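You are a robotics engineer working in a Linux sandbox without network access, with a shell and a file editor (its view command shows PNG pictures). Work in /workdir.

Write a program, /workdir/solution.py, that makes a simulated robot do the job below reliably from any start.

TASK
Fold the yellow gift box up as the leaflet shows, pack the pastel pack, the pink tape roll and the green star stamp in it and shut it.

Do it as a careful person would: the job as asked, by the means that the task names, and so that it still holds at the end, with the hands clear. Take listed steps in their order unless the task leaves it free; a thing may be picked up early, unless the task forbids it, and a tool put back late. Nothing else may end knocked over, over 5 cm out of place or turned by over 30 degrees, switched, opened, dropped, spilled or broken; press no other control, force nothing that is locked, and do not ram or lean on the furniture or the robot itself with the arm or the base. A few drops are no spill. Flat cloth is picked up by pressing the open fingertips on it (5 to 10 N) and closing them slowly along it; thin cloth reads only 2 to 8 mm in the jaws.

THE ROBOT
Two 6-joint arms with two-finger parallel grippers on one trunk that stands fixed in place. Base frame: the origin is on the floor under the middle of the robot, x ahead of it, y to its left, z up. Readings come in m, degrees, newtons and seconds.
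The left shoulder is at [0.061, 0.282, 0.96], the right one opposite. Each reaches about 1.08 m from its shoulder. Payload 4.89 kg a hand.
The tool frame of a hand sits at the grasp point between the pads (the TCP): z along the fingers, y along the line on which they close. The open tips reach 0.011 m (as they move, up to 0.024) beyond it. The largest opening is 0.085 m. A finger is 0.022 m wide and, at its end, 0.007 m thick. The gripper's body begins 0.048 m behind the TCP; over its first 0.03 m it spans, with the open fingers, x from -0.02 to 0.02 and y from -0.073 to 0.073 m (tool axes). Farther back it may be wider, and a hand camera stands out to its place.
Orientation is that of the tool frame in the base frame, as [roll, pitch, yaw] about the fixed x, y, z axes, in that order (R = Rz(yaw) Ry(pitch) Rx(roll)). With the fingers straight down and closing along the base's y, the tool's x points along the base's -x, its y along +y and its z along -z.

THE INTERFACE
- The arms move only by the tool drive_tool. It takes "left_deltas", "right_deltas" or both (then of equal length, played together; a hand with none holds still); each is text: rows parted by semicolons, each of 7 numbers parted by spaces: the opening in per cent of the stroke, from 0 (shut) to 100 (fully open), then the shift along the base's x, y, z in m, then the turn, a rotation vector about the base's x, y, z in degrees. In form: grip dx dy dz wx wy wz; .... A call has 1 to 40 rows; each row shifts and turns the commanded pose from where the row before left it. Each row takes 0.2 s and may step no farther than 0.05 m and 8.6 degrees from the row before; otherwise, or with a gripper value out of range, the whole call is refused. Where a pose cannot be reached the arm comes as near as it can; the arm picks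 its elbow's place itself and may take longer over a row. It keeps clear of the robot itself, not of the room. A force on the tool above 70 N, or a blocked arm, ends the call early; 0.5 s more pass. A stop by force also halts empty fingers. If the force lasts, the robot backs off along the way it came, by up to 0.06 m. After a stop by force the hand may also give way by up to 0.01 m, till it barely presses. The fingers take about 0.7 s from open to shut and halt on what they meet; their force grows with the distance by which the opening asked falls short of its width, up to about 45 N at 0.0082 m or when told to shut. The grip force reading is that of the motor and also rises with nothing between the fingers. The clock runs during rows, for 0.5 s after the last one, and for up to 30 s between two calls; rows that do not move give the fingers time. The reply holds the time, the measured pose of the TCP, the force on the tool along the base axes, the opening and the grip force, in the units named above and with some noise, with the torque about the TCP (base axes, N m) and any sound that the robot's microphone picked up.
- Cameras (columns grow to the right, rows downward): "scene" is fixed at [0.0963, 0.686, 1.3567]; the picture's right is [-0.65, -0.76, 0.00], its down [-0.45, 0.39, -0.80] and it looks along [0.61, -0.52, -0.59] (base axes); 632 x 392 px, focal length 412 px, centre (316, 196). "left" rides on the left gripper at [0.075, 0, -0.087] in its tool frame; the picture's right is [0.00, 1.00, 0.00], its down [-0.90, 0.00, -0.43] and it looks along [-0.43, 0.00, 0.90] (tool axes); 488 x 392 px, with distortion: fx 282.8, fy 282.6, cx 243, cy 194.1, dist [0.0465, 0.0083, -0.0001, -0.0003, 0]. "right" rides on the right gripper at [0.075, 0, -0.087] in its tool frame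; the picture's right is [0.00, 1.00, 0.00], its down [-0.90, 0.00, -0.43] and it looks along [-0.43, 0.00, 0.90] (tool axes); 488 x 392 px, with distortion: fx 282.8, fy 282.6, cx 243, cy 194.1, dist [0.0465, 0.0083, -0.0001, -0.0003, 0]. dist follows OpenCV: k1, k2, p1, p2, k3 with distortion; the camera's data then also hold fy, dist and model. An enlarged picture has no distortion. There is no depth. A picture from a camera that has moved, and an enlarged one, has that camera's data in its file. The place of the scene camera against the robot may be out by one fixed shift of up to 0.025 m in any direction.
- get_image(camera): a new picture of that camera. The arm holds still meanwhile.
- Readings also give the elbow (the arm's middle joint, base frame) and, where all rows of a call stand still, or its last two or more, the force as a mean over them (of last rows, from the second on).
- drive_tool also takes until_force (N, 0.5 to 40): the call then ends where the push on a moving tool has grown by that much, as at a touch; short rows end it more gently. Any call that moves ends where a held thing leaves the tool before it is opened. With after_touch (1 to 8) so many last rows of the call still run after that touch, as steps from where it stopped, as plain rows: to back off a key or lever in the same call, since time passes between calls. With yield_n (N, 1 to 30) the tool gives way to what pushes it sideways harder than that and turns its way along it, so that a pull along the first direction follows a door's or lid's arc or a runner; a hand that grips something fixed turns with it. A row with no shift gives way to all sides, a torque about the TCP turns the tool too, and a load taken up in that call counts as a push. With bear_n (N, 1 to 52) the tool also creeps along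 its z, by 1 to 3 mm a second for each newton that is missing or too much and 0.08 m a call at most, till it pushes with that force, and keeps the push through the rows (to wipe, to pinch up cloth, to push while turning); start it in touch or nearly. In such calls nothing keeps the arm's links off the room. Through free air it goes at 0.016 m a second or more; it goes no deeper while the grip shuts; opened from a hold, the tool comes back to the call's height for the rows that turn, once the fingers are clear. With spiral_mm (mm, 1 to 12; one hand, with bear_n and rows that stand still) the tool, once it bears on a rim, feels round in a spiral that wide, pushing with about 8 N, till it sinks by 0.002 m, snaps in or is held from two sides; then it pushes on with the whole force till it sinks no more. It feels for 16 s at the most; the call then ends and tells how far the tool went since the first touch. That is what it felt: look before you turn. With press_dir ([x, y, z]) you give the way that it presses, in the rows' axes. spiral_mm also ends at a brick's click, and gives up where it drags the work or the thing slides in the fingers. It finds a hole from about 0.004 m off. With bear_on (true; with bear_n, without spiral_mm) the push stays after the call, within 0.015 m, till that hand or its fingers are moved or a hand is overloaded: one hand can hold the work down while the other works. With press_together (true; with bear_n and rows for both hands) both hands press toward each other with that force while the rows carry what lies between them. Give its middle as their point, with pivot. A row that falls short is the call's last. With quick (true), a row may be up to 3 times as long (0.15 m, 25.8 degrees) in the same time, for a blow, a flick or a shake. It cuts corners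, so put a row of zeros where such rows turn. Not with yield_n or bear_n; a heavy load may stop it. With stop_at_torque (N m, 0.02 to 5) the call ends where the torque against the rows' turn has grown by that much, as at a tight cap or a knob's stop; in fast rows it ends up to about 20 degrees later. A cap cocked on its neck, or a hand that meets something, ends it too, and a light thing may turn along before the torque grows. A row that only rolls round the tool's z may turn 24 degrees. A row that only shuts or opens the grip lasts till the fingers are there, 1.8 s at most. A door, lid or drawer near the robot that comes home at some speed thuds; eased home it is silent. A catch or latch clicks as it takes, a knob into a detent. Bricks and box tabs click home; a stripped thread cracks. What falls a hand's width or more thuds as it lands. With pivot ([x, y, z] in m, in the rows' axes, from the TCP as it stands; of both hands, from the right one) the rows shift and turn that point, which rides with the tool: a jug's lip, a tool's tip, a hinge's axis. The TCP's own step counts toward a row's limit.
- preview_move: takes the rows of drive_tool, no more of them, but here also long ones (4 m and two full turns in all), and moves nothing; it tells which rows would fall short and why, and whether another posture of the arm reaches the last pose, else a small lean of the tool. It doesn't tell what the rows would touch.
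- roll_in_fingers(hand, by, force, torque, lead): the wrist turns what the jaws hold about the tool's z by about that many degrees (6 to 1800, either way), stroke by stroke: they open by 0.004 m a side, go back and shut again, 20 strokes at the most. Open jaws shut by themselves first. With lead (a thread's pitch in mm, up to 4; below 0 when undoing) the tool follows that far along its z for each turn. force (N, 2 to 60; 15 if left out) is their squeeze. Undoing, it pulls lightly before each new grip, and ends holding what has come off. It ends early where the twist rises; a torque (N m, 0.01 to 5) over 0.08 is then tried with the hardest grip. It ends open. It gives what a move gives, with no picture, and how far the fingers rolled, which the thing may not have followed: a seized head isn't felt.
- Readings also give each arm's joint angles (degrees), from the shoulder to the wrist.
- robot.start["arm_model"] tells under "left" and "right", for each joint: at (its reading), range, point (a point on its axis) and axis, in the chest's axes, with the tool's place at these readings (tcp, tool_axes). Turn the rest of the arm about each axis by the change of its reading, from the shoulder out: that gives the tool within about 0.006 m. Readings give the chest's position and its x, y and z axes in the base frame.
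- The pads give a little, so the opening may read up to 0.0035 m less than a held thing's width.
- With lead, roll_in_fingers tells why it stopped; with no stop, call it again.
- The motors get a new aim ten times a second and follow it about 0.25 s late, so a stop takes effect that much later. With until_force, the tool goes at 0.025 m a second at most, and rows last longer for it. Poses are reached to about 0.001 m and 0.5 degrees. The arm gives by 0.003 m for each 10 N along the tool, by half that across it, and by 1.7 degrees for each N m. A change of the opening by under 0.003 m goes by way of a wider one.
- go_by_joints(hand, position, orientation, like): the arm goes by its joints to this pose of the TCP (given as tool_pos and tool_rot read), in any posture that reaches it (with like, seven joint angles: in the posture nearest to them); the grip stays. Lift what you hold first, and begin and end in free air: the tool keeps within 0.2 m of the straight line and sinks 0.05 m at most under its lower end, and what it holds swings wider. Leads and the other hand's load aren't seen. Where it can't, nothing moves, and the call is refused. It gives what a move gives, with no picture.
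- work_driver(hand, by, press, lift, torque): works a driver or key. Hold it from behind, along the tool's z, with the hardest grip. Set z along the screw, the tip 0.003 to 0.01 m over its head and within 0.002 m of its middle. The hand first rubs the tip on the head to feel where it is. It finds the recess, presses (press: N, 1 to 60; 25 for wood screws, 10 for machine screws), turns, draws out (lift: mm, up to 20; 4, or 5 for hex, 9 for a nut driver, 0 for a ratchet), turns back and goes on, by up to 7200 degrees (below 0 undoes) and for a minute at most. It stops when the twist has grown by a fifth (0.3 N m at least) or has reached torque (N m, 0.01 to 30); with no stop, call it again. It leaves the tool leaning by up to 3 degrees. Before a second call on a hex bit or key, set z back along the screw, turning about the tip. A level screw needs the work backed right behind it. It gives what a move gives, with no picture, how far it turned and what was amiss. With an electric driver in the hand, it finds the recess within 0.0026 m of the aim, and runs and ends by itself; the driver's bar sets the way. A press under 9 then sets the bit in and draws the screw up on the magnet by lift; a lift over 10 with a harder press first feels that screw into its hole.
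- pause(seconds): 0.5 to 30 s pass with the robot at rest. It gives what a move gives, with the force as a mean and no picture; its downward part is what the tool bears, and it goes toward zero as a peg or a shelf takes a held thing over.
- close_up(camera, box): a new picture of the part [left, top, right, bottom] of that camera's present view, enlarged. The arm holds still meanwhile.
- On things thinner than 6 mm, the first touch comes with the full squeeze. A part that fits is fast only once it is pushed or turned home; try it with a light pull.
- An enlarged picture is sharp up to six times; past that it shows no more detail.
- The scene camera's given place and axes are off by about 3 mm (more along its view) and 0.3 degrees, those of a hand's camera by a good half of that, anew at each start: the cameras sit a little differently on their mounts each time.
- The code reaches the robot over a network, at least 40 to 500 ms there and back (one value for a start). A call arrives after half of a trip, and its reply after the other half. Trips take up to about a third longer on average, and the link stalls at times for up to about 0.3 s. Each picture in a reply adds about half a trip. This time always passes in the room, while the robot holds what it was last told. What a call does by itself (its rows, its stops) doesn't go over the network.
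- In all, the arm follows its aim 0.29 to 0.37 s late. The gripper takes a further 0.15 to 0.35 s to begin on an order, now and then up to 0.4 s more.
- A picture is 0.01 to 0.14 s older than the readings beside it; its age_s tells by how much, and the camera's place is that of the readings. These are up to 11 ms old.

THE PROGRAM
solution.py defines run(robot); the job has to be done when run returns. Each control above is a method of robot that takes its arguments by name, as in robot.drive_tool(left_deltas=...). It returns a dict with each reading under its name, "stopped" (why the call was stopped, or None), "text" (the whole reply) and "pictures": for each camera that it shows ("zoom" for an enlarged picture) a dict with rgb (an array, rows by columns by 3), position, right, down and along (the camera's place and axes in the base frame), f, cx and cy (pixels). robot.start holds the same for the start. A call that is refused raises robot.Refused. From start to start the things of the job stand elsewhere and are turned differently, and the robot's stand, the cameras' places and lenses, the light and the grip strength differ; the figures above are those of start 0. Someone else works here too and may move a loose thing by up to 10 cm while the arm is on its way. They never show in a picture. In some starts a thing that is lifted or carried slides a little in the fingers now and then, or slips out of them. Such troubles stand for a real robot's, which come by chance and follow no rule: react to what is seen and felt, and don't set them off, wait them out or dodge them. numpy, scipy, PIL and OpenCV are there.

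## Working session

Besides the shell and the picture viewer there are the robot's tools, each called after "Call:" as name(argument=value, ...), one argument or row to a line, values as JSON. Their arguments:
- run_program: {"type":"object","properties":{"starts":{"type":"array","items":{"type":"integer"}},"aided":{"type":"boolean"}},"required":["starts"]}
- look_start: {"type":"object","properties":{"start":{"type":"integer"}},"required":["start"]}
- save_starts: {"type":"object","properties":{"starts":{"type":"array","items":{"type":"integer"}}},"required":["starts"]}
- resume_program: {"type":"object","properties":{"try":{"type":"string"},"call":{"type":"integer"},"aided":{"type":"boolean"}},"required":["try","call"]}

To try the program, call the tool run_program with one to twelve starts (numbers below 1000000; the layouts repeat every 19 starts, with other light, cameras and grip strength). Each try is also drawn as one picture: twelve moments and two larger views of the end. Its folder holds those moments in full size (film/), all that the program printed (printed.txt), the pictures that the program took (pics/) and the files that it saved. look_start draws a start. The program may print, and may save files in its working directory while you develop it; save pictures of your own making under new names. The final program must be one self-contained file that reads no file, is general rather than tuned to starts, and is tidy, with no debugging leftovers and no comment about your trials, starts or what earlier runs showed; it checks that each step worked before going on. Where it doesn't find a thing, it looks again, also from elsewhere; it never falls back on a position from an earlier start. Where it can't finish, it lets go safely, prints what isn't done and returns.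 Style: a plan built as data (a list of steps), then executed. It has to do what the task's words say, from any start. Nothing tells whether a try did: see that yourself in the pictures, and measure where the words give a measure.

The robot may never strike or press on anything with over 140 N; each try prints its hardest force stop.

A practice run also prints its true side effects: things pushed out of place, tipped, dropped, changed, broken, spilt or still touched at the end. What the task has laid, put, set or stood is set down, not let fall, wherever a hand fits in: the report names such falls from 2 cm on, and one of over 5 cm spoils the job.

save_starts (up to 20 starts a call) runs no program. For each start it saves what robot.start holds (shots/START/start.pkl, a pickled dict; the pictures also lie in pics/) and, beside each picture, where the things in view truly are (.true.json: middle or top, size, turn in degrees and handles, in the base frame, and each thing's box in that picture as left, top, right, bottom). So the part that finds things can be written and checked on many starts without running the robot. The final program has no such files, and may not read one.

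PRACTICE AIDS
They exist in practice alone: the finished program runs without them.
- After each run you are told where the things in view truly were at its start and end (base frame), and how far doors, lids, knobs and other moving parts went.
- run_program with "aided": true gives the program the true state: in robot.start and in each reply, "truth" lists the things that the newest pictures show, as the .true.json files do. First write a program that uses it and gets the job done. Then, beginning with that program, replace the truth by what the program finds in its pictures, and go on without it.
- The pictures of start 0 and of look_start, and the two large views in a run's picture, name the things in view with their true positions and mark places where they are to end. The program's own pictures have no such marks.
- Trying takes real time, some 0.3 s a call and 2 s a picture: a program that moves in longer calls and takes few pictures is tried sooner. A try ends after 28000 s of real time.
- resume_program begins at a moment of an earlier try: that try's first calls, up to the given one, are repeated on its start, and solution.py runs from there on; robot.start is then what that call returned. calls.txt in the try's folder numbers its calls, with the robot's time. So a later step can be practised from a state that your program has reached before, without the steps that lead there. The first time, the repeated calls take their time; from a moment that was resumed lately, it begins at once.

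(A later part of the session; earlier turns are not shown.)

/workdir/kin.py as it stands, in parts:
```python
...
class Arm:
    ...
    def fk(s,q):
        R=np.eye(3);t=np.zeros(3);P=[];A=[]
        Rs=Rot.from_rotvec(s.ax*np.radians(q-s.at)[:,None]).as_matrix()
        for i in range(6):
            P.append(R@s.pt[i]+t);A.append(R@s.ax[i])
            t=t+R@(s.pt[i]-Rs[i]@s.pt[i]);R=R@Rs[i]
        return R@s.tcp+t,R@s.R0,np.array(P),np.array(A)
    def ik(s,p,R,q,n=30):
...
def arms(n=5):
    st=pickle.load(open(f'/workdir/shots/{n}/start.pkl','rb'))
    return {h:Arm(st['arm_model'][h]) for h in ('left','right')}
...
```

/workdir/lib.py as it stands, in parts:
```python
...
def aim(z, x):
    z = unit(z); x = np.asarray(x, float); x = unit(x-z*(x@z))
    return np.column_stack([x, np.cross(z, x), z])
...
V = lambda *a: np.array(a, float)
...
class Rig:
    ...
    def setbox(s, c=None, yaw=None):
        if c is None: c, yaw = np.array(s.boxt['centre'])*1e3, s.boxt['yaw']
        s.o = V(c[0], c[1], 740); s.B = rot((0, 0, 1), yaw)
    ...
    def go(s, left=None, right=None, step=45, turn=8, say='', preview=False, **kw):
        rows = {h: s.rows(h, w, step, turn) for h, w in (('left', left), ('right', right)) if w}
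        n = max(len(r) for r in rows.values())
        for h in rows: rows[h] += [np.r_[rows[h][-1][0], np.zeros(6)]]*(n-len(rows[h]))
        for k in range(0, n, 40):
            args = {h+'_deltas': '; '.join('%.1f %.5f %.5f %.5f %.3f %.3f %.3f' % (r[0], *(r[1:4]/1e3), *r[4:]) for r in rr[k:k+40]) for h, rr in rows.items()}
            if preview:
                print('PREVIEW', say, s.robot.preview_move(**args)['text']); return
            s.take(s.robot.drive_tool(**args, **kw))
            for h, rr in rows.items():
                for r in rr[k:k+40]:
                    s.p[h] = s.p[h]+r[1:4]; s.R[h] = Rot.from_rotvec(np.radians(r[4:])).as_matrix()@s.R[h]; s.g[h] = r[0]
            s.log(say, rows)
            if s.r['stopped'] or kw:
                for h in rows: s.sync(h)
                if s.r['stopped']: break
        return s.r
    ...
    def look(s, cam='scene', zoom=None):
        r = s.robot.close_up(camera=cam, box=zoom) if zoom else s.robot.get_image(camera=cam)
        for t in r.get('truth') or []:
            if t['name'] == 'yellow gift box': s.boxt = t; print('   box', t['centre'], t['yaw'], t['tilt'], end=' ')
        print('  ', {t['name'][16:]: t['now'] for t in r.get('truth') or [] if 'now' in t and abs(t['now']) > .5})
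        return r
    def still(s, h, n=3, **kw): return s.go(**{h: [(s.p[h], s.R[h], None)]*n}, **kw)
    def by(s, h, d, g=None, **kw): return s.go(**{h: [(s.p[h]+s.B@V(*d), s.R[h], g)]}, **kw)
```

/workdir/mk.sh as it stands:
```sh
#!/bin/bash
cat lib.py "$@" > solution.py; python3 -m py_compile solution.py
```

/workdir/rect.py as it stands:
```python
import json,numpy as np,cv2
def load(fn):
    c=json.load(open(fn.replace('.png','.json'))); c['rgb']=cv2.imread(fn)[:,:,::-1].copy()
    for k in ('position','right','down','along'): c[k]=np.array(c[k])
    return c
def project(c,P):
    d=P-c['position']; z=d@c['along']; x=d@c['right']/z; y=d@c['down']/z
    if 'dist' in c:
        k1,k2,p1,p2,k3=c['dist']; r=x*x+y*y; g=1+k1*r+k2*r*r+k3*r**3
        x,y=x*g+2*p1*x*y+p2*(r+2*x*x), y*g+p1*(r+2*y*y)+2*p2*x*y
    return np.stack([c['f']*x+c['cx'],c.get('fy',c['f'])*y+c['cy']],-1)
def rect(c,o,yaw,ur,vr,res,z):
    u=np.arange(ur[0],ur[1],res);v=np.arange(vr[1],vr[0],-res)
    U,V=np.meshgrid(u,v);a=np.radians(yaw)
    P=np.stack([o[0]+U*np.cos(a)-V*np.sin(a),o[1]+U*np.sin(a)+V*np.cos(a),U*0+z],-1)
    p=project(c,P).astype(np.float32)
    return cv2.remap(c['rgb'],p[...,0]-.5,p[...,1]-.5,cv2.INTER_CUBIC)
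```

Call:
resume_program(
  try="005_start5",
  call=6,
  aided=true,
)

```text
start 5: the program ran to its end; ended at 24 s after 7 calls; force stops 0; side effects: gift box back is still touched; picture: runs/006_start5/film.png
truly, at the start (base frame, m): yellow gift box middle [0.68, 0.185, 0.741], turned 0.0 degrees; pastel pack middle [0.695, -0.135, 0.754], turned 87.0 degrees; yellow gift box inside top [0.68, 0.187, 0.743], turned 0.0 degrees; pink tape roll middle [0.787, -0.13, 0.754], turned 81.0 degrees; green star stamp middle [0.843, -0.177, 0.755], turned 69.0 degrees; yellow gift box left side middle [0.553, 0.186, 0.741], turned to 0.0 degrees (shut 90.0, open 0.0); yellow gift box left back ear middle [0.553, 0.307, 0.741], turned to 0.0 degrees (shut 90.0, open 0.0); yellow gift box back wall middle [0.68, 0.308, 0.741], turned to -0.0 degrees (shut 90.0, open 0.0); wooden board middle [0.759, -0.145, 0.745], turned 81.0 degrees; yellow gift box left front ear middle [0.553, 0.063, 0.741], turned to -0.0 degrees (shut 90.0, open 0.0); yellow gift box front wall middle [0.68, 0.063, 0.741], turned to -0.0 degrees (shut 90.0, open 0.0); yellow gift box left lid wing middle [0.563, 0.428, 0.741], turned to 0.0 degrees (shut 90.0, open 0.0); yellow gift box lid middle [0.68, 0.425, 0.741], turned to 0.0 degrees (shut 90.0, open 0.0); yellow gift box right side middle [0.807, 0.185, 0.741], turned to 0.0 degrees (shut 90.0, open 0.0); yellow gift box right back ear middle [0.807, 0.307, 0.741], turned to 0.0 degrees (shut 90.0, open 0.0); yellow gift box wall top middle [0.68, 0.034, 0.741], turned to -0.0 degrees (shut 90.0, open 0.0)
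truly, at the end (base frame, m): yellow gift box middle [0.685, 0.186, 0.742], turned 1.0 degrees; pastel pack middle [0.695, -0.135, 0.754], turned 87.0 degrees; yellow gift box inside top [0.685, 0.188, 0.743], turned 1.0 degrees; pink tape roll middle [0.787, -0.13, 0.754], turned 81.0 degrees; green star stamp middle [0.843, -0.177, 0.755], turned 69.0 degrees; yellow gift box back wall middle [0.683, 0.308, 0.741], turned to 0.1 degrees (shut 90.0, open 0.0); yellow gift box left side middle [0.558, 0.183, 0.742], turned to 1.0 degrees (shut 90.0, open 0.0); yellow gift box left front ear middle [0.561, 0.061, 0.742], turned to -0.0 degrees (shut 90.0, open 0.0); yellow gift box lid middle [0.68, 0.425, 0.742], turned to 0.1 degrees (shut 90.0, open 0.0); yellow gift box left back ear middle [0.556, 0.305, 0.742], turned to 1.2 degrees (shut 90.0, open 0.0); yellow gift box right back ear middle [0.81, 0.31, 0.742], turned to 1.2 degrees (shut 90.0, open 0.0); yellow gift box left lid wing middle [0.563, 0.426, 0.742], turned to 0.0 degrees (shut 90.0, open 0.0); yellow gift box right lid wing middle [0.797, 0.431, 0.742], turned to 0.0 degrees (shut 90.0, open 0.0); yellow gift box front wall middle [0.688, 0.064, 0.742], turned to -0.1 degrees (shut 90.0, open 0.0); yellow gift box right side middle [0.812, 0.188, 0.742], turned to 0.0 degrees (shut 90.0, open 0.0); yellow gift box wall top middle [0.688, 0.035, 0.742], turned to -0.0 degrees (shut 90.0, open 0.0)
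truly, parts that move: yellow gift box left side turns from 90 (shut) to 0 (open) degrees: 0 at the start, 0 to 2.6 on the way, 1 at the end; yellow gift box left back ear turns from 90 (shut) to 0 (open) degrees: 0 at the start, 0 to 1.5 on the way, 1.2 at the end; yellow gift box back wall turns from 90 (shut) to 0 (open) degrees: -0 at the start, -0 to 1.7 on the way, 0.1 at the end; yellow gift box left front ear turns from 90 (shut) to 0 (open) degrees: -0 at the start, -0 to -0 on the way, -0 at the end; yellow gift box front wall turns from 90 (shut) to 0 (open) degrees: -0 at the start, -0.1 to -0 on the way, -0.1 at the end; yellow gift box left lid wing turns from 90 (shut) to 0 (open) degrees: 0 at the start, 0 to 0 on the way, 0 at the end; yellow gift box lid turns from 90 (shut) to 0 (open) degrees: 0 at the start, 0 to 0.1 on the way, 0.1 at the end; yellow gift box right side turns from 90 (shut) to 0 (open) degrees: 0 at the start, 0 to 0 on the way, 0 at the end
[bear side] t=16.2 rt=4 | r tip[-156.4  -48.7   -0.2] F[-7.1 -0.6  6.7] err[ 1.3  0.2 -0.1] w0.0 
[up4] t=18.4 rt=8 | r tip[-154.3  -49.8    0.4] F[-5.  -1.5  0.5] err[ 2.1 -1.  -3.4] w0.0 
   box [0.683, 0.186, 0.742] 1.0 0    {'left side': 0.6}
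[up10] t=20.7 rt=14 | r tip[-153.4  -49.6    6.9] F[-4.7 -2.8 -2.1] err[0.9 0.2 0.5] w0.0 
   box [0.684, 0.186, 0.744] 1.0 2    {'back wall': 1.7, 'left side': 2.6, 'left back ear': 1.5, 'right back ear': 1.7}
[more] t=23.4 rt=20 | r tip[-144.8  -49.1   14.3] F[-0.1  0.2 -0.7] err[2.4 0.4 1.4] w0.0 
   box [0.685, 0.186, 0.742] 1.0 0    {'left side': 1.0, 'left back ear': 1.2, 'right back ear': 1.2}
```

```bash
cd /workdir; cat > ex/e4.py <<'E'
def run(robot):
    s=Rig(robot); s.setbox(); P=s.pose
    L=dict(x=(0,1,0)); Rr=dict(x=(-1,0,0))
    s.go(left=[P((10,0,100),g=0,**L),P((10,0,8),**L)], right=[P((-167,-100,200),g=0,**Rr),P((-167,0,100),**Rr),P((-167,0,6),**Rr)],say='approach')
    s.still('left',8,bear_n=25,bear_on=True,say='bear')
    s.go(right=[P((-167,0,-3),**Rr)],step=2,until_force=3,say='table')
    s.by('right',(0,0,-.5),say='press')
    s.still('right',10,bear_n=8,press_dir=[1,0,0],say='bear side')
    s.look('right')
    for k in range(4):
        s.by('right',(0,0,4),step=1,bear_n=8,press_dir=[1,0,0],say='up')
        s.look('right')
    for k in range(3):
        s.by('right',(8,0,2),step=2,say='more'); s.still('right',5)
        s.look('right')
E
./mk.sh ex/e4.py
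```

```text
(no output)
```

Call:
run_program(
  starts=[5],
  aided=true,
)

```text
start 5: the program ran to its end; ended at 31 s after 23 calls; force stops 0; side effects: none; picture: runs/007_start5/film.png
truly, at the start (base frame, m): yellow gift box middle [0.68, 0.185, 0.741], turned 0.0 degrees; pastel pack middle [0.695, -0.135, 0.754], turned 87.0 degrees; yellow gift box inside top [0.68, 0.187, 0.743], turned 0.0 degrees; pink tape roll middle [0.787, -0.13, 0.754], turned 81.0 degrees; green star stamp middle [0.843, -0.177, 0.755], turned 69.0 degrees; yellow gift box left side middle [0.553, 0.186, 0.741], turned to 0.0 degrees (shut 90.0, open 0.0); yellow gift box left back ear middle [0.553, 0.307, 0.741], turned to 0.0 degrees (shut 90.0, open 0.0); yellow gift box back wall middle [0.68, 0.308, 0.741], turned to -0.0 degrees (shut 90.0, open 0.0); wooden board middle [0.759, -0.145, 0.745], turned 81.0 degrees; yellow gift box left front ear middle [0.553, 0.063, 0.741], turned to -0.0 degrees (shut 90.0, open 0.0); yellow gift box front wall middle [0.68, 0.063, 0.741], turned to -0.0 degrees (shut 90.0, open 0.0); yellow gift box left lid wing middle [0.563, 0.428, 0.741], turned to 0.0 degrees (shut 90.0, open 0.0); yellow gift box lid middle [0.68, 0.425, 0.741], turned to 0.0 degrees (shut 90.0, open 0.0); yellow gift box right side middle [0.807, 0.185, 0.741], turned to 0.0 degrees (shut 90.0, open 0.0); yellow gift box right back ear middle [0.807, 0.307, 0.741], turned to 0.0 degrees (shut 90.0, open 0.0); yellow gift box wall top middle [0.68, 0.034, 0.741], turned to -0.0 degrees (shut 90.0, open 0.0)
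truly, at the end (base frame, m): yellow gift box middle [0.68, 0.185, 0.741], turned 0.0 degrees; pastel pack middle [0.695, -0.135, 0.754], turned 87.0 degrees; yellow gift box inside top [0.68, 0.187, 0.743], turned 0.0 degrees; pink tape roll middle [0.787, -0.13, 0.754], turned 81.0 degrees; green star stamp middle [0.843, -0.177, 0.755], turned 69.0 degrees; yellow gift box back wall middle [0.68, 0.308, 0.741], turned to -0.0 degrees (shut 90.0, open 0.0); yellow gift box right side middle [0.807, 0.185, 0.741], turned to 0.0 degrees (shut 90.0, open 0.0); yellow gift box front wall middle [0.68, 0.063, 0.741], turned to -0.0 degrees (shut 90.0, open 0.0); yellow gift box left side middle [0.553, 0.186, 0.741], turned to 0.0 degrees (shut 90.0, open 0.0); yellow gift box wall top middle [0.68, 0.034, 0.741], turned to -0.0 degrees (shut 90.0, open 0.0); yellow gift box left front ear middle [0.553, 0.063, 0.741], turned to -0.0 degrees (shut 90.0, open 0.0); yellow gift box right back ear middle [0.807, 0.307, 0.741], turned to 0.0 degrees (shut 90.0, open 0.0); yellow gift box left back ear middle [0.553, 0.307, 0.741], turned to 0.0 degrees (shut 90.0, open 0.0); yellow gift box right front ear middle [0.807, 0.063, 0.741], turned to -0.0 degrees (shut 90.0, open 0.0); yellow gift box inner wall middle [0.68, 0.006, 0.741], turned to 0.0 degrees (shut 90.0, open 0.0); yellow gift box lid middle [0.68, 0.425, 0.741], turned to 0.0 degrees (shut 90.0, open 0.0)
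truly, parts that move: yellow gift box left side turns from 90 (shut) to 0 (open) degrees: 0 at the start, 0 to 0 on the way, 0 at the end; yellow gift box left back ear turns from 90 (shut) to 0 (open) degrees: 0 at the start, 0 to 0 on the way, 0 at the end; yellow gift box back wall turns from 90 (shut) to 0 (open) degrees: -0 at the start, -0 to -0 on the way, -0 at the end; yellow gift box left front ear turns from 90 (shut) to 0 (open) degrees: -0 at the start, -0 to -0 on the way, -0 at the end; yellow gift box front wall turns from 90 (shut) to 0 (open) degrees: -0 at the start, -0 to -0 on the way, -0 at the end; yellow gift box left lid wing turns from 90 (shut) to 0 (open) degrees: 0 at the start, 0 to 0 on the way, 0 at the end; yellow gift box lid turns from 90 (shut) to 0 (open) degrees: 0 at the start, 0 to 0 on the way, 0 at the end; yellow gift box right side turns from 90 (shut) to 0 (open) degrees: 0 at the start, 0 to 0 on the way, 0 at the end
4.1 139.1] w0.1 ['right hand out of reach, approached as far as the arm can: row 11 (row 11: the arm would meet the other arm; short by 0.028 m and 0.0 degrees)']
[bear] t=5.6 rt=7 | l tip[ 2.8  4.9 63.9] F[-0.2 -0.9 -0.4] err[-7.1  4.9 55.9] w0.0 
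[table] t=7.6 rt=10 | r tip[-167.4  -43.9  136.1] F[-0.8 -0.6 -0.3] err[ -0.4 -43.9 139.1] w0.1 
[press] t=8.7 rt=11 | r tip[-167.4  -44.1  134.8] F[-0.1 -0.3 -0.4] err[ 0.  -0.2 -0.8] w0.1 
[bear side] t=9.9 rt=13 | r tip[-165.6  -44.5  135.1] F[ 0.8  0.9 -0.6] err[ 1.8 -0.6 -0.5] w0.1 ["right hand out of reach, approached as far as the arm can: row 1 (row 1: the arm would meet the robot's body; short by 0.0 m and 0.0 degrees)"]
   box [0.68, 0.185, 0.741] 0.0 0    {}
[up] t=11.7 rt=15 | r tip[-164.   -44.5  135.9] F[ 0.5 -0.5  0.6] err[ 1.6  0.  -3.2] w0.1 ["right hand out of reach, approached as far as the arm can: row 1 (row 1: the arm would meet the robot's body; short by 0.0 m and 0.0 degrees)"]
   box [0.68, 0.185, 0.741] 0.0 0    {}
[up] t=13.4 rt=18 | r tip[-163.4  -43.9  135.9] F[-0.4 -0.2 -0.2] err[ 0.6  0.6 -4. ] w0.1 ["right hand out of reach, approached as far as the arm can: row 1 (row 1: the arm would meet the robot's body; short by 0.001 m and 0.0 degrees)"]
   box [0.68, 0.185, 0.741] 0.0 0    {}
[up] t=15.1 rt=21 | r tip[-162.5  -44.7  136. ] F[ 0.1 -0.1  0.6] err[ 0.9 -0.8 -3.9] w0.1 ["right hand out of reach, approached as far as the arm can: row 1 (row 1: the arm would meet the robot's body; short by 0.001 m and 0.0 degrees)"]
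   box [0.68, 0.185, 0.741] 0.0 0    {}
[up] t=16.8 rt=24 | r tip[-162.5  -44.8  136. ] F[-0.3  0.5 -0.7] err[ 0.  -0.1 -4. ] w0.1 ["right hand out of reach, approached as far as the arm can: row 1 (row 1: the arm would meet the robot's body; short by 0.001 m and 0.0 degrees)"]
   box [0.68, 0.185, 0.741] 0.0 0    {}
[more] t=19.3 rt=27 | r tip[-162.5  -44.8  136. ] F[0.2 0.3 0.2] err[-8.  0. -2.] w0.1 
[] t=21.3 rt=29 | r tip[-162.5  -44.8  136. ] F[-0.1  0.7  0.3] err[-8.  0. -2.] w0.1 
   box [0.68, 0.185, 0.741] 0.0 0    {}
[more] t=23.8 rt=33 | r tip[-162.5  -44.8  136. ] F[ 0.3 -0.7  0.5] err[-16.   0.  -4.] w0.1 
[] t=25.8 rt=35 | r tip[-162.5  -44.8  136. ] F[-0.2  0.7  0.4] err[-16.   0.  -4.] w0.1 
   box [0.68, 0.185, 0.741] 0.0 0    {}
[more] t=28.3 rt=39 | r tip[-162.5  -44.8  136. ] F[-0.3 -0.3  0.9] err[-24.   0.  -6.] w0.1 
[] t=30.3 rt=41 | r tip[-162.5  -44.7  136. ] F[0.7 0.3 0.7] err[-24.    0.1  -6. ] w0.1 
   box [0.68, 0.185, 0.741] 0.0 0    {}
```

```bash
cd /workdir; cat >> kin.py <<'E'

def capsules(arm,q,g=0):
    p,R,P,A=arm.fk(q); z=R[:,2]
    u=lambda v:v/np.linalg.norm(v)
    w3=P[5]-100*z; a=u(P[4]-P[3]); b=u(w3-P[4]); T=lambda *v:p+R@np.array(v,float)
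    up=P[2]+131*a
    C=[(P[1],up,50),(up+0*a,P[2]+20*a,55),(P[2],P[3],38),(P[3]-20*a,P[3]+120*a,40),(P[4]-10*b,P[4]+110*b,40),(w3-20*z,T(0,0,-105),40),
       (T(78,0,-98),T(40,0,-115),20),(T(-45,0,-90),T(-45,0,-110),18),(T(0,-45,-70),T(0,45,-70),22)]
    w=g*.425
    for sg in (-1,1):
        C+=[(T(0,sg*(45+g*.15),-65),T(0,sg*(15+w),-25-g*.12),16),(T(0,sg*(3+w),-20),T(0,sg*(3+w),14-g*.13),11)]
    return C
def segdist(A0,A1,B0,B1):
    d1=A1-A0;d2=B1-B0;r=A0-B0
    a=(d1*d1).sum(-1);e=(d2*d2).sum(-1);f=(d2*r).sum(-1);c=(d1*r).sum(-1);b=(d1*d2).sum(-1)
    s=np.clip((b*f-c*e)/np.maximum(a*e-b*b,1e-9),0,1);t=np.clip((b*s+f)/e,0,1);s=np.clip((b*t-c)/a,0,1)
    return np.linalg.norm(A0+d1*s[...,None]-B0-d2*t[...,None],axis=-1)
def gap(C,D,full=False):
    f=lambda C,i:np.array([c[i] for c in C],float)
    d=segdist(f(C,0)[:,None],f(C,1)[:,None],f(D,0)[None],f(D,1)[None])-f(C,2)[:,None]-f(D,2)[None]
    return (d.min(),np.unravel_index(d.argmin(),d.shape)) if full else d.min()
E
head -3 runs/007_start5/printed.txt
python3 - <<'E'
from kin import *
from lib import *
A=arms(); o=V(680,185,740)
def q(h,tip,z=(0,0,-1),x=(-1,0,0)):
    R=aim(z,x); r,ok=A[h].ik(o+V(*tip)-R[:,2]*24,R,A[h].at,100); assert ok; return r
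def chk(l,r): print(gap(capsules(A['left'],q('left',*l)),capsules(A['right'],q('right',*r)),True))
chk([(2.8,4.9,63.9),(0,0,-1),(0,1,0)],[(-167.4,-43.9,136)])
chk([(0,125,2)],[(-163,-50,0),(0,0,-1),(0,-1,0)])
for t in (0,.2,.35,.5):
  for v in (0,40): chk([(0,v,2),(0,-t,-1),(0,1,0)],[(-163,-20,0),(0,0,-1),(-1,0,0)])
E
```

```text
[approach] t=3.0 rt=4 | l tip[  3.2   4.9 111.8] F[-0.8  0.1 -0.6] err[ -6.7   4.9 103.8] w0.0 | r tip[-167.6  -44.1  145.1] F[ 0.8 -0.3  0.4] err[ -0.6 -44.1 139.1] w0.1 ['right hand out of reach, approached as far as the arm can: row 11 (row 11: the arm would meet the other arm; short by 0.028 m and 0.0 degrees)']
[bear] t=5.6 rt=7 | l tip[ 2.8  4.9 63.9] F[-0.2 -0.9 -0.4] err[-7.1  4.9 55.9] w0.0 
[table] t=7.6 rt=10 | r tip[-167.4  -43.9  136.1] F[-0.8 -0.6 -0.3] err[ -0.4 -43.9 139.1] w0.1 
(np.float64(9.805846005954564), (np.int64(4), np.int64(5)))
(np.float64(90.62829500910135), (np.int64(4), np.int64(4)))
(np.float64(-23.802230878894626), (np.int64(4), np.int64(4)))
(np.float64(-1.0374685356093067), (np.int64(4), np.int64(4)))
(np.float64(7.360900343268995), (np.int64(4), np.int64(4)))
(np.float64(36.511879282181866), (np.int64(4), np.int64(4)))
(np.float64(34.06209758154141), (np.int64(4), np.int64(4)))
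(np.float64(64.41132662826467), (np.int64(4), np.int64(4)))
(np.float64(59.207228512116615), (np.int64(4), np.int64(4)))
(np.float64(87.29423273023201), (np.int64(8), np.int64(8)))
```

```bash
cd /workdir
python3 - <<'E'
s=open('/workdir/lib.py').read()
s=s.replace("""            if s.r['stopped'] or kw:
""","""            if 'out of reach' in s.r['text']: raise SystemExit('reach')
            if s.r['stopped'] or kw:
""")
open('/workdir/lib.py','w').write(s)
E
cat > ex/e4.py <<'E'
def run(robot):
    s=Rig(robot); s.setbox(); P=s.pose
    L=dict(x=(0,1,0),z=(0,-.4,-1)); Rr=dict(x=(-1,0,0))
    s.go(left=[P((0,20,100),g=0,**L),P((0,20,12),**L)], right=[P((-167,-100,200),g=0,**Rr),P((-167,-10,100),**Rr),P((-167,-10,6),**Rr)],say='approach')
    s.still('left',8,bear_n=25,bear_on=True,press_dir=[0,0,-1],say='bear')
    s.go(right=[P((-167,-10,-3),**Rr)],step=2,until_force=3,say='table')
    s.by('right',(0,0,-.5),say='press')
    s.still('right',10,bear_n=8,press_dir=[1,0,0],say='bear side')
    s.look('right')
    for k in range(4):
        s.by('right',(0,0,4),step=1,bear_n=8,press_dir=[1,0,0],say='up')
        s.look('right')
    for k in range(3):
        s.by('right',(8,0,2),step=2,say='more'); s.still('right',5)
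        s.look('right')
E
./mk.sh ex/e4.py
```

```text
(no output)
```

Call:
run_program(
  starts=[5],
  aided=true,
)

```text
start 5: the program ran to its end; ended at 36 s after 23 calls; force stops 0; side effects: gift box is still touched; picture: runs/008_start5/film.png
truly, at the start (base frame, m): yellow gift box middle [0.68, 0.185, 0.741], turned 0.0 degrees; pastel pack middle [0.695, -0.135, 0.754], turned 87.0 degrees; yellow gift box inside top [0.68, 0.187, 0.743], turned 0.0 degrees; pink tape roll middle [0.787, -0.13, 0.754], turned 81.0 degrees; green star stamp middle [0.843, -0.177, 0.755], turned 69.0 degrees; yellow gift box left side middle [0.553, 0.186, 0.741], turned to 0.0 degrees (shut 90.0, open 0.0); yellow gift box left back ear middle [0.553, 0.307, 0.741], turned to 0.0 degrees (shut 90.0, open 0.0); yellow gift box back wall middle [0.68, 0.308, 0.741], turned to -0.0 degrees (shut 90.0, open 0.0); wooden board middle [0.759, -0.145, 0.745], turned 81.0 degrees; yellow gift box left front ear middle [0.553, 0.063, 0.741], turned to -0.0 degrees (shut 90.0, open 0.0); yellow gift box front wall middle [0.68, 0.063, 0.741], turned to -0.0 degrees (shut 90.0, open 0.0); yellow gift box left lid wing middle [0.563, 0.428, 0.741], turned to 0.0 degrees (shut 90.0, open 0.0); yellow gift box lid middle [0.68, 0.425, 0.741], turned to 0.0 degrees (shut 90.0, open 0.0); yellow gift box right side middle [0.807, 0.185, 0.741], turned to 0.0 degrees (shut 90.0, open 0.0); yellow gift box right back ear middle [0.807, 0.307, 0.741], turned to 0.0 degrees (shut 90.0, open 0.0); yellow gift box wall top middle [0.68, 0.034, 0.741], turned to -0.0 degrees (shut 90.0, open 0.0)
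truly, at the end (base frame, m): yellow gift box middle [0.683, 0.186, 0.741], turned 0.0 degrees; pastel pack middle [0.695, -0.135, 0.754], turned 87.0 degrees; yellow gift box inside top [0.683, 0.187, 0.743], turned 0.0 degrees; pink tape roll middle [0.787, -0.13, 0.754], turned 81.0 degrees; green star stamp middle [0.843, -0.177, 0.755], turned 69.0 degrees; yellow gift box left side middle [0.556, 0.185, 0.741], turned to 0.0 degrees (shut 90.0, open 0.0); yellow gift box back wall middle [0.683, 0.308, 0.741], turned to 0.1 degrees (shut 90.0, open 0.0); yellow gift box left front ear middle [0.556, 0.063, 0.742], turned to -0.0 degrees (shut 90.0, open 0.0); yellow gift box right side middle [0.81, 0.186, 0.742], turned to 0.1 degrees (shut 90.0, open 0.0); yellow gift box left back ear middle [0.556, 0.307, 0.742], turned to 0.1 degrees (shut 90.0, open 0.0); yellow gift box front wall middle [0.683, 0.063, 0.741], turned to -0.0 degrees (shut 90.0, open 0.0); yellow gift box right back ear middle [0.81, 0.308, 0.742], turned to 0.1 degrees (shut 90.0, open 0.0); yellow gift box wall top middle [0.683, 0.035, 0.741], turned to -0.0 degrees (shut 90.0, open 0.0); yellow gift box right front ear middle [0.81, 0.063, 0.742], turned to -0.0 degrees (shut 90.0, open 0.0); yellow gift box inner wall middle [0.683, 0.006, 0.741], turned to -0.0 degrees (shut 90.0, open 0.0); yellow gift box lid middle [0.683, 0.425, 0.742], turned to -0.1 degrees (shut 90.0, open 0.0)
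truly, parts that move: yellow gift box left side turns from 90 (shut) to 0 (open) degrees: 0 at the start, 0 to 9 on the way, 0 at the end; yellow gift box left back ear turns from 90 (shut) to 0 (open) degrees: 0 at the start, 0 to 0.1 on the way, 0.1 at the end; yellow gift box back wall turns from 90 (shut) to 0 (open) degrees: -0 at the start, -0 to 0.1 on the way, 0.1 at the end; yellow gift box left front ear turns from 90 (shut) to 0 (open) degrees: -0 at the start, -0 to -0 on the way, -0 at the end; yellow gift box front wall turns from 90 (shut) to 0 (open) degrees: -0 at the start, -0 to -0 on the way, -0 at the end; yellow gift box left lid wing turns from 90 (shut) to 0 (open) degrees: 0 at the start, 0 to 0 on the way, 0 at the end; yellow gift box lid turns from 90 (shut) to 0 (open) degrees: 0 at the start, -0.1 to 0 on the way, -0.1 at the end; yellow gift box right side turns from 90 (shut) to 0 (open) degrees: 0 at the start, 0 to 0.1 on the way, 0.1 at the end
[approach] t=3.8 rt=5 | l tip[ 0.  19.8 12.5] F[-0.8  0.2 -0.7] err[ 0.1 -0.2  0.5] w0.0 | r tip[-167.1   -9.1    6.8] F[ 0.8 -0.3  0.3] err[-0.1  0.9  0.8] w0.1 
[bear] t=6.4 rt=10 | l tip[ 0.  19.6  6.2] F[-7.4 -1.6 25.8] err[ 0.  -0.3 -5.8] w0.0 
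[table] t=8.5 rt=16 | r tip[-167.9   -9.6    0. ] F[ 0.7 -0.5 -0.8] err[-0.9  0.4  3. ] w0.1 ['stopped in row 5  TOUCH']
[press] t=9.7 rt=19 | r tip[-168.2   -9.7   -0.2] F[ 0.1 -0.3 -0.1] err[-0.3 -0.1  0.3] w0.1 
[bear side] t=12.6 rt=26 | r tip[-161.7   -9.3   -0.1] F[-6.  -0.7  3.3] err[6.3 0.3 0.4] w0.1 
   box [0.681, 0.186, 0.741] 0.0 0    {}
[up] t=14.9 rt=34 | r tip[-161.2   -9.2    1.8] F[-5.6 -0.8 -1.5] err[ 0.6  0.1 -2.1] w0.1 
   box [0.682, 0.186, 0.741] 0.0 0    {'left side': 2.0}
[up] t=17.2 rt=41 | r tip[-160.5   -9.6    5.3] F[-8.1  0.7 -1.8] err[ 0.8 -0.3 -0.5] w0.1 
   box [0.683, 0.186, 0.741] 0.0 0    {'left side': 5.9}
[up] t=19.5 rt=46 | r tip[-159.8   -9.5    8.7] F[-6.7 -0.8 -2.2] err[ 0.7  0.1 -0.6] w0.1 
   box [0.683, 0.186, 0.741] 0.0 0    {'left side': 9.0}
[up] t=21.8 rt=52 | r tip[-155.6   -9.7   14.8] F[ 0.3  0.1 -0.3] err[ 3.9 -0.3  2.1] w0.1 
   box [0.683, 0.186, 0.741] 0.0 0    {}
[more] t=24.4 rt=57 | r tip[-147.1   -9.6   16.8] F[ 0.7 -0.5  1. ] err[0.5 0.1 0. ] w0.1 
[] t=26.4 rt=60 | r tip[-147.5   -9.7   17.2] F[-0.1  1.   0.1] err[0.1 0.  0.4] w0.1 
   box [0.683, 0.186, 0.741] 0.0 0    {}
[more] t=28.9 rt=65 | r tip[-139.8   -9.5   19.3] F[-0.2  0.4 -0.6] err[-0.2  0.2  0.5] w0.1 
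[] t=30.9 rt=69 | r tip[-139.8   -9.4   19.4] F[-0.2 -0.2 -1.1] err[-0.2  0.3  0.6] w0.1 
   box [0.683, 0.186, 0.741] 0.0 0    {}
[more] t=33.4 rt=74 | r tip[-132.2   -9.5   20.7] F[ 0.   0.3 -1.4] err[-0.6  0.2 -0.1] w0.1 
[] t=35.5 rt=79 | r tip[-132.2   -9.4   20.8] F[-0.9  0.1  0.2] err[-0.6  0.3  0. ] w0.1 
   box [0.683, 0.186, 0.741] 0.0 0    {}
```

```bash
cd /workdir; cat > ex/e5.py <<'E'
def run(robot):
    s=Rig(robot); s.setbox((680,185),0); P=s.pose
    Rr=dict(x=(-1,0,0),at=(-11,0,24))
    def arc(r,a,du=0): return P((du-101.5-r*np.cos(np.radians(a)),-10,1.3+r*np.sin(np.radians(a))),**Rr)
    s.by('right',(0,0,-1),say='press')
    s.go(right=[arc(46,-3)],step=2,say='push')
    s.go(right=[arc(46,a) for a in np.arange(3,46,6)],say='crank')
    s.look('right')
    s.go(right=[arc(60,50),arc(70,10),arc(60,3)],say='off')
    s.look('right')
    for u,z in ((-125,3),(-110,20),(-100,30),(-90,30),(-78,30)):
        s.go(right=[P((u,-10,z),**Rr)]+[P((u,-10,z),**Rr)]*4,step=5,say='push %d'%u); s.look('right')
        s.go(right=[P((-150,-10,z),**Rr)],step=15,say='back'); s.look('right')
E
./mk.sh ex/e5.py
```

```text
(no output)
```

Call:
resume_program(
  try="008_start5",
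  call=3,
  aided=true,
)

```text
start 5: the program ran to its end; ended at 51 s after 26 calls; force stops 0; side effects: gift box is still touched; picture: runs/009_start5/film.png
truly, at the start (base frame, m): yellow gift box middle [0.68, 0.185, 0.741], turned 0.0 degrees; pastel pack middle [0.695, -0.135, 0.754], turned 87.0 degrees; yellow gift box inside top [0.68, 0.187, 0.743], turned 0.0 degrees; pink tape roll middle [0.787, -0.13, 0.754], turned 81.0 degrees; green star stamp middle [0.843, -0.177, 0.755], turned 69.0 degrees; yellow gift box left side middle [0.553, 0.186, 0.741], turned to 0.0 degrees (shut 90.0, open 0.0); yellow gift box left back ear middle [0.553, 0.307, 0.741], turned to 0.0 degrees (shut 90.0, open 0.0); yellow gift box back wall middle [0.68, 0.308, 0.741], turned to -0.0 degrees (shut 90.0, open 0.0); wooden board middle [0.759, -0.145, 0.745], turned 81.0 degrees; yellow gift box left front ear middle [0.553, 0.063, 0.741], turned to -0.0 degrees (shut 90.0, open 0.0); yellow gift box front wall middle [0.68, 0.063, 0.741], turned to -0.0 degrees (shut 90.0, open 0.0); yellow gift box left lid wing middle [0.563, 0.428, 0.741], turned to 0.0 degrees (shut 90.0, open 0.0); yellow gift box lid middle [0.68, 0.425, 0.741], turned to 0.0 degrees (shut 90.0, open 0.0); yellow gift box right side middle [0.807, 0.185, 0.741], turned to 0.0 degrees (shut 90.0, open 0.0); yellow gift box right back ear middle [0.807, 0.307, 0.741], turned to 0.0 degrees (shut 90.0, open 0.0); yellow gift box wall top middle [0.68, 0.034, 0.741], turned to -0.0 degrees (shut 90.0, open 0.0)
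truly, at the end (base frame, m): yellow gift box middle [0.687, 0.186, 0.741], turned 1.0 degrees; pastel pack middle [0.695, -0.135, 0.754], turned 87.0 degrees; yellow gift box inside top [0.687, 0.188, 0.743], turned 1.0 degrees; pink tape roll middle [0.787, -0.13, 0.754], turned 81.0 degrees; green star stamp middle [0.843, -0.177, 0.755], turned 69.0 degrees; yellow gift box left side middle [0.559, 0.185, 0.742], turned to 1.2 degrees (shut 90.0, open 0.0); yellow gift box back wall middle [0.685, 0.309, 0.741], turned to 0.1 degrees (shut 90.0, open 0.0); yellow gift box left front ear middle [0.561, 0.063, 0.742], turned to 0.0 degrees (shut 90.0, open 0.0); yellow gift box right side middle [0.814, 0.187, 0.742], turned to 0.1 degrees (shut 90.0, open 0.0); yellow gift box left back ear middle [0.559, 0.307, 0.742], turned to 0.1 degrees (shut 90.0, open 0.0); yellow gift box front wall middle [0.688, 0.064, 0.742], turned to 0.1 degrees (shut 90.0, open 0.0); yellow gift box right back ear middle [0.812, 0.309, 0.742], turned to 0.2 degrees (shut 90.0, open 0.0); yellow gift box wall top middle [0.688, 0.035, 0.742], turned to -0.0 degrees (shut 90.0, open 0.0); yellow gift box right front ear middle [0.815, 0.065, 0.742], turned to -0.0 degrees (shut 90.0, open 0.0); yellow gift box inner wall middle [0.688, 0.007, 0.742], turned to -0.0 degrees (shut 90.0, open 0.0); yellow gift box lid middle [0.684, 0.426, 0.742], turned to -0.1 degrees (shut 90.0, open 0.0)
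truly, parts that move: yellow gift box left side turns from 90 (shut) to 0 (open) degrees: 0 at the start, 0 to 1.2 on the way, 1.2 at the end; yellow gift box left back ear turns from 90 (shut) to 0 (open) degrees: 0 at the start, 0 to 0.1 on the way, 0.1 at the end; yellow gift box back wall turns from 90 (shut) to 0 (open) degrees: -0 at the start, -0 to 0.1 on the way, 0.1 at the end; yellow gift box left front ear turns from 90 (shut) to 0 (open) degrees: -0 at the start, -0 to -0 on the way, 0 at the end; yellow gift box front wall turns from 90 (shut) to 0 (open) degrees: -0 at the start, -0 to 0.1 on the way, 0.1 at the end; yellow gift box left lid wing turns from 90 (shut) to 0 (open) degrees: 0 at the start, 0 to 0 on the way, 0 at the end; yellow gift box lid turns from 90 (shut) to 0 (open) degrees: 0 at the start, -0.1 to 0 on the way, -0.1 at the end; yellow gift box right side turns from 90 (shut) to 0 (open) degrees: 0 at the start, 0 to 0.1 on the way, 0.1 at the end
[press] t=9.4 rt=3 | r tip[-167.8   -9.5   -0.1] F[-0.8  0.8  3.8] err[0.3 0.4 0.7] w0.1 
[push] t=11.4 rt=8 | r tip[-161.8   -9.7    0. ] F[-9.7 -1.6  6.6] err[-3.2  0.3  1.1] w0.1 
[crank] t=14.0 rt=16 | r tip[-144.8  -10.    33. ] F[-0.1 -0.3 -0.4] err[ 0.2  0.  -0.8] w0.1 
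   box [0.683, 0.186, 0.741] 0.0 0    {}
[off] t=16.3 rt=22 | r tip[-171.9   -9.6    3.6] F[-0.4  0.1  0.3] err[ 0.5  0.4 -0.8] w0.1 
   box [0.683, 0.186, 0.741] 0.0 0    {}
[push -125] t=20.2 rt=30 | r tip[-136.4   -9.5    2.8] F[-1.9  0.7  3.9] err[-0.4  0.5 -0.2] w0.1 
   box [0.683, 0.186, 0.741] 0.0 0    {}
[back] t=22.2 rt=34 | r tip[-160.9  -10.1    2.1] F[ 0.4  0.7 -0.8] err[ 0.1 -0.1 -0.9] w0.1 
   box [0.683, 0.186, 0.741] 0.0 0    {}
[push -110] t=26.3 rt=42 | r tip[-121.8   -9.9   19. ] F[-0.3  0.7  0. ] err[-0.8  0.1 -1. ] w0.1 
   box [0.687, 0.186, 0.741] 1.0 0    {'left side': 1.2}
[back] t=28.4 rt=46 | r tip[-160.6   -9.6   18.8] F[ 0.7 -0.3  0.9] err[ 0.4  0.4 -1.2] w0.1 
   box [0.687, 0.186, 0.741] 1.0 0    {'left side': 1.2}
[push -100] t=32.9 rt=54 | r tip[-111.2  -10.    29.5] F[-0.2  0.7  0.4] err[-0.2  0.  -0.5] w0.1 
   box [0.687, 0.186, 0.741] 1.0 0    {'left side': 1.2}
[back] t=35.3 rt=58 | r tip[-160.9   -9.6   28.9] F[-0.6 -0.3  0.5] err[ 0.1  0.4 -1.1] w0.1 
   box [0.687, 0.186, 0.741] 1.0 0    {'left side': 1.2}
[push -90] t=40.0 rt=67 | r tip[-102.    -9.2   29.2] F[ 0.4  0.1 -0.2] err[-1.   0.8 -0.8] w0.1 
   box [0.687, 0.186, 0.741] 1.0 0    {'left side': 1.2}
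[back] t=42.3 rt=71 | r tip[-161.3   -9.2   28.8] F[ 0.2 -1.4 -0.2] err[-0.3  0.8 -1.2] w0.1 
   box [0.687, 0.186, 0.741] 1.0 0    {'left side': 1.2}
[push -78] t=47.6 rt=80 | r tip[-89.4  -9.6  28.7] F[ 0.3 -1.2  0.5] err[-0.4  0.4 -1.3] w0.1 
   box [0.687, 0.186, 0.741] 1.0 0    {'left side': 1.2}
[back] t=50.2 rt=85 | r tip[-161.6   -9.9   28.5] F[0.  0.2 0.3] err[-0.6  0.1 -1.5] w0.1 
   box [0.687, 0.186, 0.741] 1.0 0    {'left side': 1.2}
```

```bash
cd /workdir; cat > ex/e6.py <<'E'
def run(robot):
    s=Rig(robot); s.setbox(); P=s.pose
    L=dict(x=(0,1,0),z=(0,-.4,-1)); Rr=dict(z=(.7,.2,-.7),x=(0,0,1))
    Rr=dict(z=(.7,0,-.7),x=(-1,0,0),at=(-11,0,24))
    s.go(left=[P((0,60,100),g=0,**L),P((0,60,12),**L)], right=[P((-230,-100,200),g=0,**Rr),P((-215,-10,100),**Rr),P((-215,-10,-10),**Rr)],say='approach')
    s.still('left',6,bear_n=8,bear_on=True,press_dir=[0,0,-1],say='bear')
    s.by('left',(-50,0,0),step=5,bear_n=8,press_dir=[0,0,-1],say='drag')
    s.still('left',6,bear_n=25,bear_on=True,press_dir=[0,0,-1],say='bear')
    s.look('right'); s.look('left'); s.setbox()
    def arc(r,a): return P((-101.5-r*np.cos(np.radians(a))-1.4*np.sin(np.radians(a)),-10,1.3+r*np.sin(np.radians(a))-1.4*np.cos(np.radians(a))),**Rr)
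    s.go(right=[arc(40,-12)],say='under')
    last=-12
    for a in (5,10,20,30,45,60,75,90,110,130):
        s.go(right=[arc(40,b) for b in np.linspace(last,a,4)[1:]]+[arc(40,a)]*4,step=10,say='to %d'%a); s.look('right'); last=a
        if a in (30,60,90,110,130):
            last=max(-5,a-75)
            s.go(right=[arc(40,b) for b in np.linspace(a,last,6)[1:]],step=10,say='back'); s.look('right')
    robot.pause(seconds=10); s.look('right')
E
./mk.sh ex/e6.py
```

```text
(no output)
```

Call:
run_program(
  starts=[5],
  aided=true,
)

```text
start 5: the program ran to its end; ended at 74 s after 39 calls; force stops 0; side effects: gift box is still touched; picture: runs/010_start5/film.png
truly, at the start (base frame, m): yellow gift box middle [0.68, 0.185, 0.741], turned 0.0 degrees; pastel pack middle [0.695, -0.135, 0.754], turned 87.0 degrees; yellow gift box inside top [0.68, 0.187, 0.743], turned 0.0 degrees; pink tape roll middle [0.787, -0.13, 0.754], turned 81.0 degrees; green star stamp middle [0.843, -0.177, 0.755], turned 69.0 degrees; yellow gift box left side middle [0.553, 0.186, 0.741], turned to 0.0 degrees (shut 90.0, open 0.0); yellow gift box left back ear middle [0.553, 0.307, 0.741], turned to 0.0 degrees (shut 90.0, open 0.0); yellow gift box back wall middle [0.68, 0.308, 0.741], turned to -0.0 degrees (shut 90.0, open 0.0); wooden board middle [0.759, -0.145, 0.745], turned 81.0 degrees; yellow gift box left front ear middle [0.553, 0.063, 0.741], turned to -0.0 degrees (shut 90.0, open 0.0); yellow gift box front wall middle [0.68, 0.063, 0.741], turned to -0.0 degrees (shut 90.0, open 0.0); yellow gift box left lid wing middle [0.563, 0.428, 0.741], turned to 0.0 degrees (shut 90.0, open 0.0); yellow gift box lid middle [0.68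, 0.425, 0.741], turned to 0.0 degrees (shut 90.0, open 0.0); yellow gift box right side middle [0.807, 0.185, 0.741], turned to 0.0 degrees (shut 90.0, open 0.0); yellow gift box right back ear middle [0.807, 0.307, 0.741], turned to 0.0 degrees (shut 90.0, open 0.0); yellow gift box wall top middle [0.68, 0.034, 0.741], turned to -0.0 degrees (shut 90.0, open 0.0)
truly, at the end (base frame, m): yellow gift box middle [0.651, 0.185, 0.741], turned 0.0 degrees; pastel pack middle [0.695, -0.135, 0.754], turned 87.0 degrees; yellow gift box inside top [0.651, 0.186, 0.743], turned 0.0 degrees; pink tape roll middle [0.787, -0.13, 0.754], turned 81.0 degrees; green star stamp middle [0.843, -0.177, 0.755], turned 69.0 degrees; yellow gift box left side middle [0.54, 0.184, 0.765], turned to 68.9 degrees (shut 90.0, open 0.0); yellow gift box back wall middle [0.65, 0.307, 0.741], turned to 0.1 degrees (shut 90.0, open 0.0); yellow gift box left back ear middle [0.54, 0.306, 0.765], turned to 0.1 degrees (shut 90.0, open 0.0); yellow gift box left front ear middle [0.54, 0.062, 0.765], turned to -0.0 degrees (shut 90.0, open 0.0); yellow gift box right back ear middle [0.777, 0.306, 0.742], turned to 0.1 degrees (shut 90.0, open 0.0); yellow gift box right side middle [0.778, 0.185, 0.742], turned to 0.1 degrees (shut 90.0, open 0.0); yellow gift box lid middle [0.65, 0.424, 0.742], turned to -0.1 degrees (shut 90.0, open 0.0); yellow gift box front wall middle [0.651, 0.062, 0.742], turned to 0.2 degrees (shut 90.0, open 0.0); yellow gift box left lid wing middle [0.533, 0.427, 0.742], turned to 0.0 degrees (shut 90.0, open 0.0); yellow gift box wall top middle [0.651, 0.033, 0.742], turned to -0.0 degrees (shut 90.0, open 0.0); yellow gift box right lid wing middle [0.767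, 0.427, 0.742], turned to 0.0 degrees (shut 90.0, open 0.0)
truly, parts that move: yellow gift box left side turns from 90 (shut) to 0 (open) degrees: 0 at the start, 0 to 127.7 on the way, 68.9 at the end; yellow gift box left back ear turns from 90 (shut) to 0 (open) degrees: 0 at the start, 0 to 0.1 on the way, 0.1 at the end; yellow gift box back wall turns from 90 (shut) to 0 (open) degrees: -0 at the start, -0 to 0.1 on the way, 0.1 at the end; yellow gift box left front ear turns from 90 (shut) to 0 (open) degrees: -0 at the start, -0 to -0 on the way, -0 at the end; yellow gift box front wall turns from 90 (shut) to 0 (open) degrees: -0 at the start, -0 to 0.3 on the way, 0.2 at the end; yellow gift box left lid wing turns from 90 (shut) to 0 (open) degrees: 0 at the start, 0 to 0 on the way, 0 at the end; yellow gift box lid turns from 90 (shut) to 0 (open) degrees: 0 at the start, -0.1 to 0 on the way, -0.1 at the end; yellow gift box right side turns from 90 (shut) to 0 (open) degrees: 0 at the start, 0 to 0.1 on the way, 0.1 at the end
 [0.65, 0.184, 0.741] 0.0 0    {}
   box [0.65, 0.184, 0.741] 0.0 0    {}
[under] t=13.7 rt=25 | r tip[-149.8   -9.5  -15.1] F[-3.2 -0.4  0.5] err[-1.6  0.6  1.1] w0.0 
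[to 5] t=16.1 rt=28 | r tip[-150.   -10.    -5.1] F[-1.8 -0.6 -3.6] err[-0.7  0.1 -0.7] w0.0 
   box [0.65, 0.184, 0.741] 0.0 0    {'left side': 13.1}
[to 10] t=19.0 rt=34 | r tip[-149.6  -10.3   -1.6] F[-2.1  1.8 -4.6] err[-0.6 -0.3 -0.7] w0.0 
   box [0.65, 0.184, 0.741] 0.0 0    {'left side': 16.8}
[to 20] t=21.9 rt=40 | r tip[-147.6  -10.5    5.2] F[-1.4  0.7 -4.7] err[-0.2 -0.4 -0.7] w0.0 
   box [0.65, 0.184, 0.741] 0.0 0    {'left side': 24.2}
[to 30] t=24.8 rt=47 | r tip[-145.   -10.1   11.5] F[-1.5 -2.  -4.1] err[-0.3  0.  -0.8] w0.0 
   box [0.65, 0.184, 0.741] 0.0 0    {'left side': 31.9}
[back] t=27.3 rt=53 | r tip[-149.7  -10.6  -10.8] F[ 1.   0.1 -0.3] err[-0.7 -0.5  0.6] w0.0 
   box [0.65, 0.184, 0.741] 0.0 0    {'left side': 14.0}
[to 45] t=31.7 rt=63 | r tip[-139.3  -10.3   21.1] F[-2.8 -1.7 -3.9] err[-0.7 -0.2  0.3] w0.0 
   box [0.65, 0.184, 0.741] 0.0 0    {'left side': 44.3}
[to 60] t=34.6 rt=70 | r tip[-131.8  -10.    27.5] F[-3.1  1.3 -4.1] err[-1.2  0.   0.2] w0.0 
   box [0.65, 0.184, 0.741] 0.0 0    {'left side': 57.8}
[back] t=37.1 rt=76 | r tip[-149.5  -10.8  -11.5] F[-0.4 -0.2  0.3] err[-0.5 -0.7 -0.1] w0.0 
   box [0.65, 0.184, 0.741] 0.0 0    {'left side': 28.6}
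[to 75] t=40.6 rt=84 | r tip[-121.7   -9.7   30.5] F[-3.8  0.3 -2.7] err[-0.6  0.4 -1.2] w0.0 
   box [0.65, 0.184, 0.741] 0.0 0    {'left side': 72.6}
[to 90] t=43.5 rt=90 | r tip[-112.1   -9.6   33.1] F[-3.2 -0.1 -2.1] err[-1.4  0.4 -0.4] w0.0 
   box [0.65, 0.184, 0.741] 0.0 0    {'left side': 87.2}
[back] t=46.9 rt=98 | r tip[-147.5   -9.2    2.6] F[-0.4  0.1  0. ] err[0.7 0.8 0.1] w0.0 
   box [0.65, 0.184, 0.741] 0.0 0    {'left side': 45.2}
[to 110] t=51.1 rt=104 | r tip[-98.3  -9.7  31.7] F[-4.1  1.4 -0.8] err[-1.3  0.3  0.1] w0.0 
   box [0.65, 0.184, 0.741] 0.0 0    {'left side': 107.3}
[back] t=54.6 rt=110 | r tip[-142.4  -10.1   14.8] F[-0.9 -0.4 -0.2] err[ 0.4 -0.1 -0.5] w0.0 
   box [0.651, 0.184, 0.741] 0.0 0    {'left side': 57.0}
[to 130] t=58.7 rt=117 | r tip[-85.8  -9.7  25.4] F[-5.  -0.9  1.5] err[-1.2  0.3  0.4] w0.0 
   box [0.651, 0.184, 0.741] 0.0 0    {'left side': 127.7}
[back] t=62.2 rt=123 | r tip[-132.6  -10.6   25.3] F[0.  0.6 0.4] err[ 0.7 -0.5 -0.2] w0.0 
   box [0.651, 0.184, 0.741] 0.0 0    {'left side': 68.9}
   box [0.651, 0.185, 0.741] 0.0 0    {'left side': 68.9}
```

```bash
cd /workdir
python3 - <<'E'
from rect import *
import pickle
ims=[]
for s in range(19):
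    c=load(f'shots/{s}/pics/000_scene.png')
    T={t['name']:t for t in json.load(open(f'shots/{s}/pics/000_scene.true.json'))['things']}
    res=.0036
    im=rect(c,(0,0),-90,(-.9,.45),(.42,1.2),res,0.742).copy()
    for x in (.5,.6,.7,.8,.9,1.0,1.1):
        y=int((1.2-x)/res); cv2.line(im,(0,y),(im.shape[1],y),(0,0,255),1) if x in(.5,.6,1.0) else 0
    for yy in (0,.4): x=int((.9-yy)/res); cv2.line(im,(x,0),(x,300),(0,0,255),1)
    cv2.putText(im,str(s),(5,20),0,.7,(255,255,255),2); ims.append(im)
ims.append(ims[0]*0)
cv2.imwrite('tmp/a.png',np.vstack([np.hstack(ims[k:k+5]) for k in range(0,20,5)])[:,:,::-1])
E
```

```text
(no output)
```

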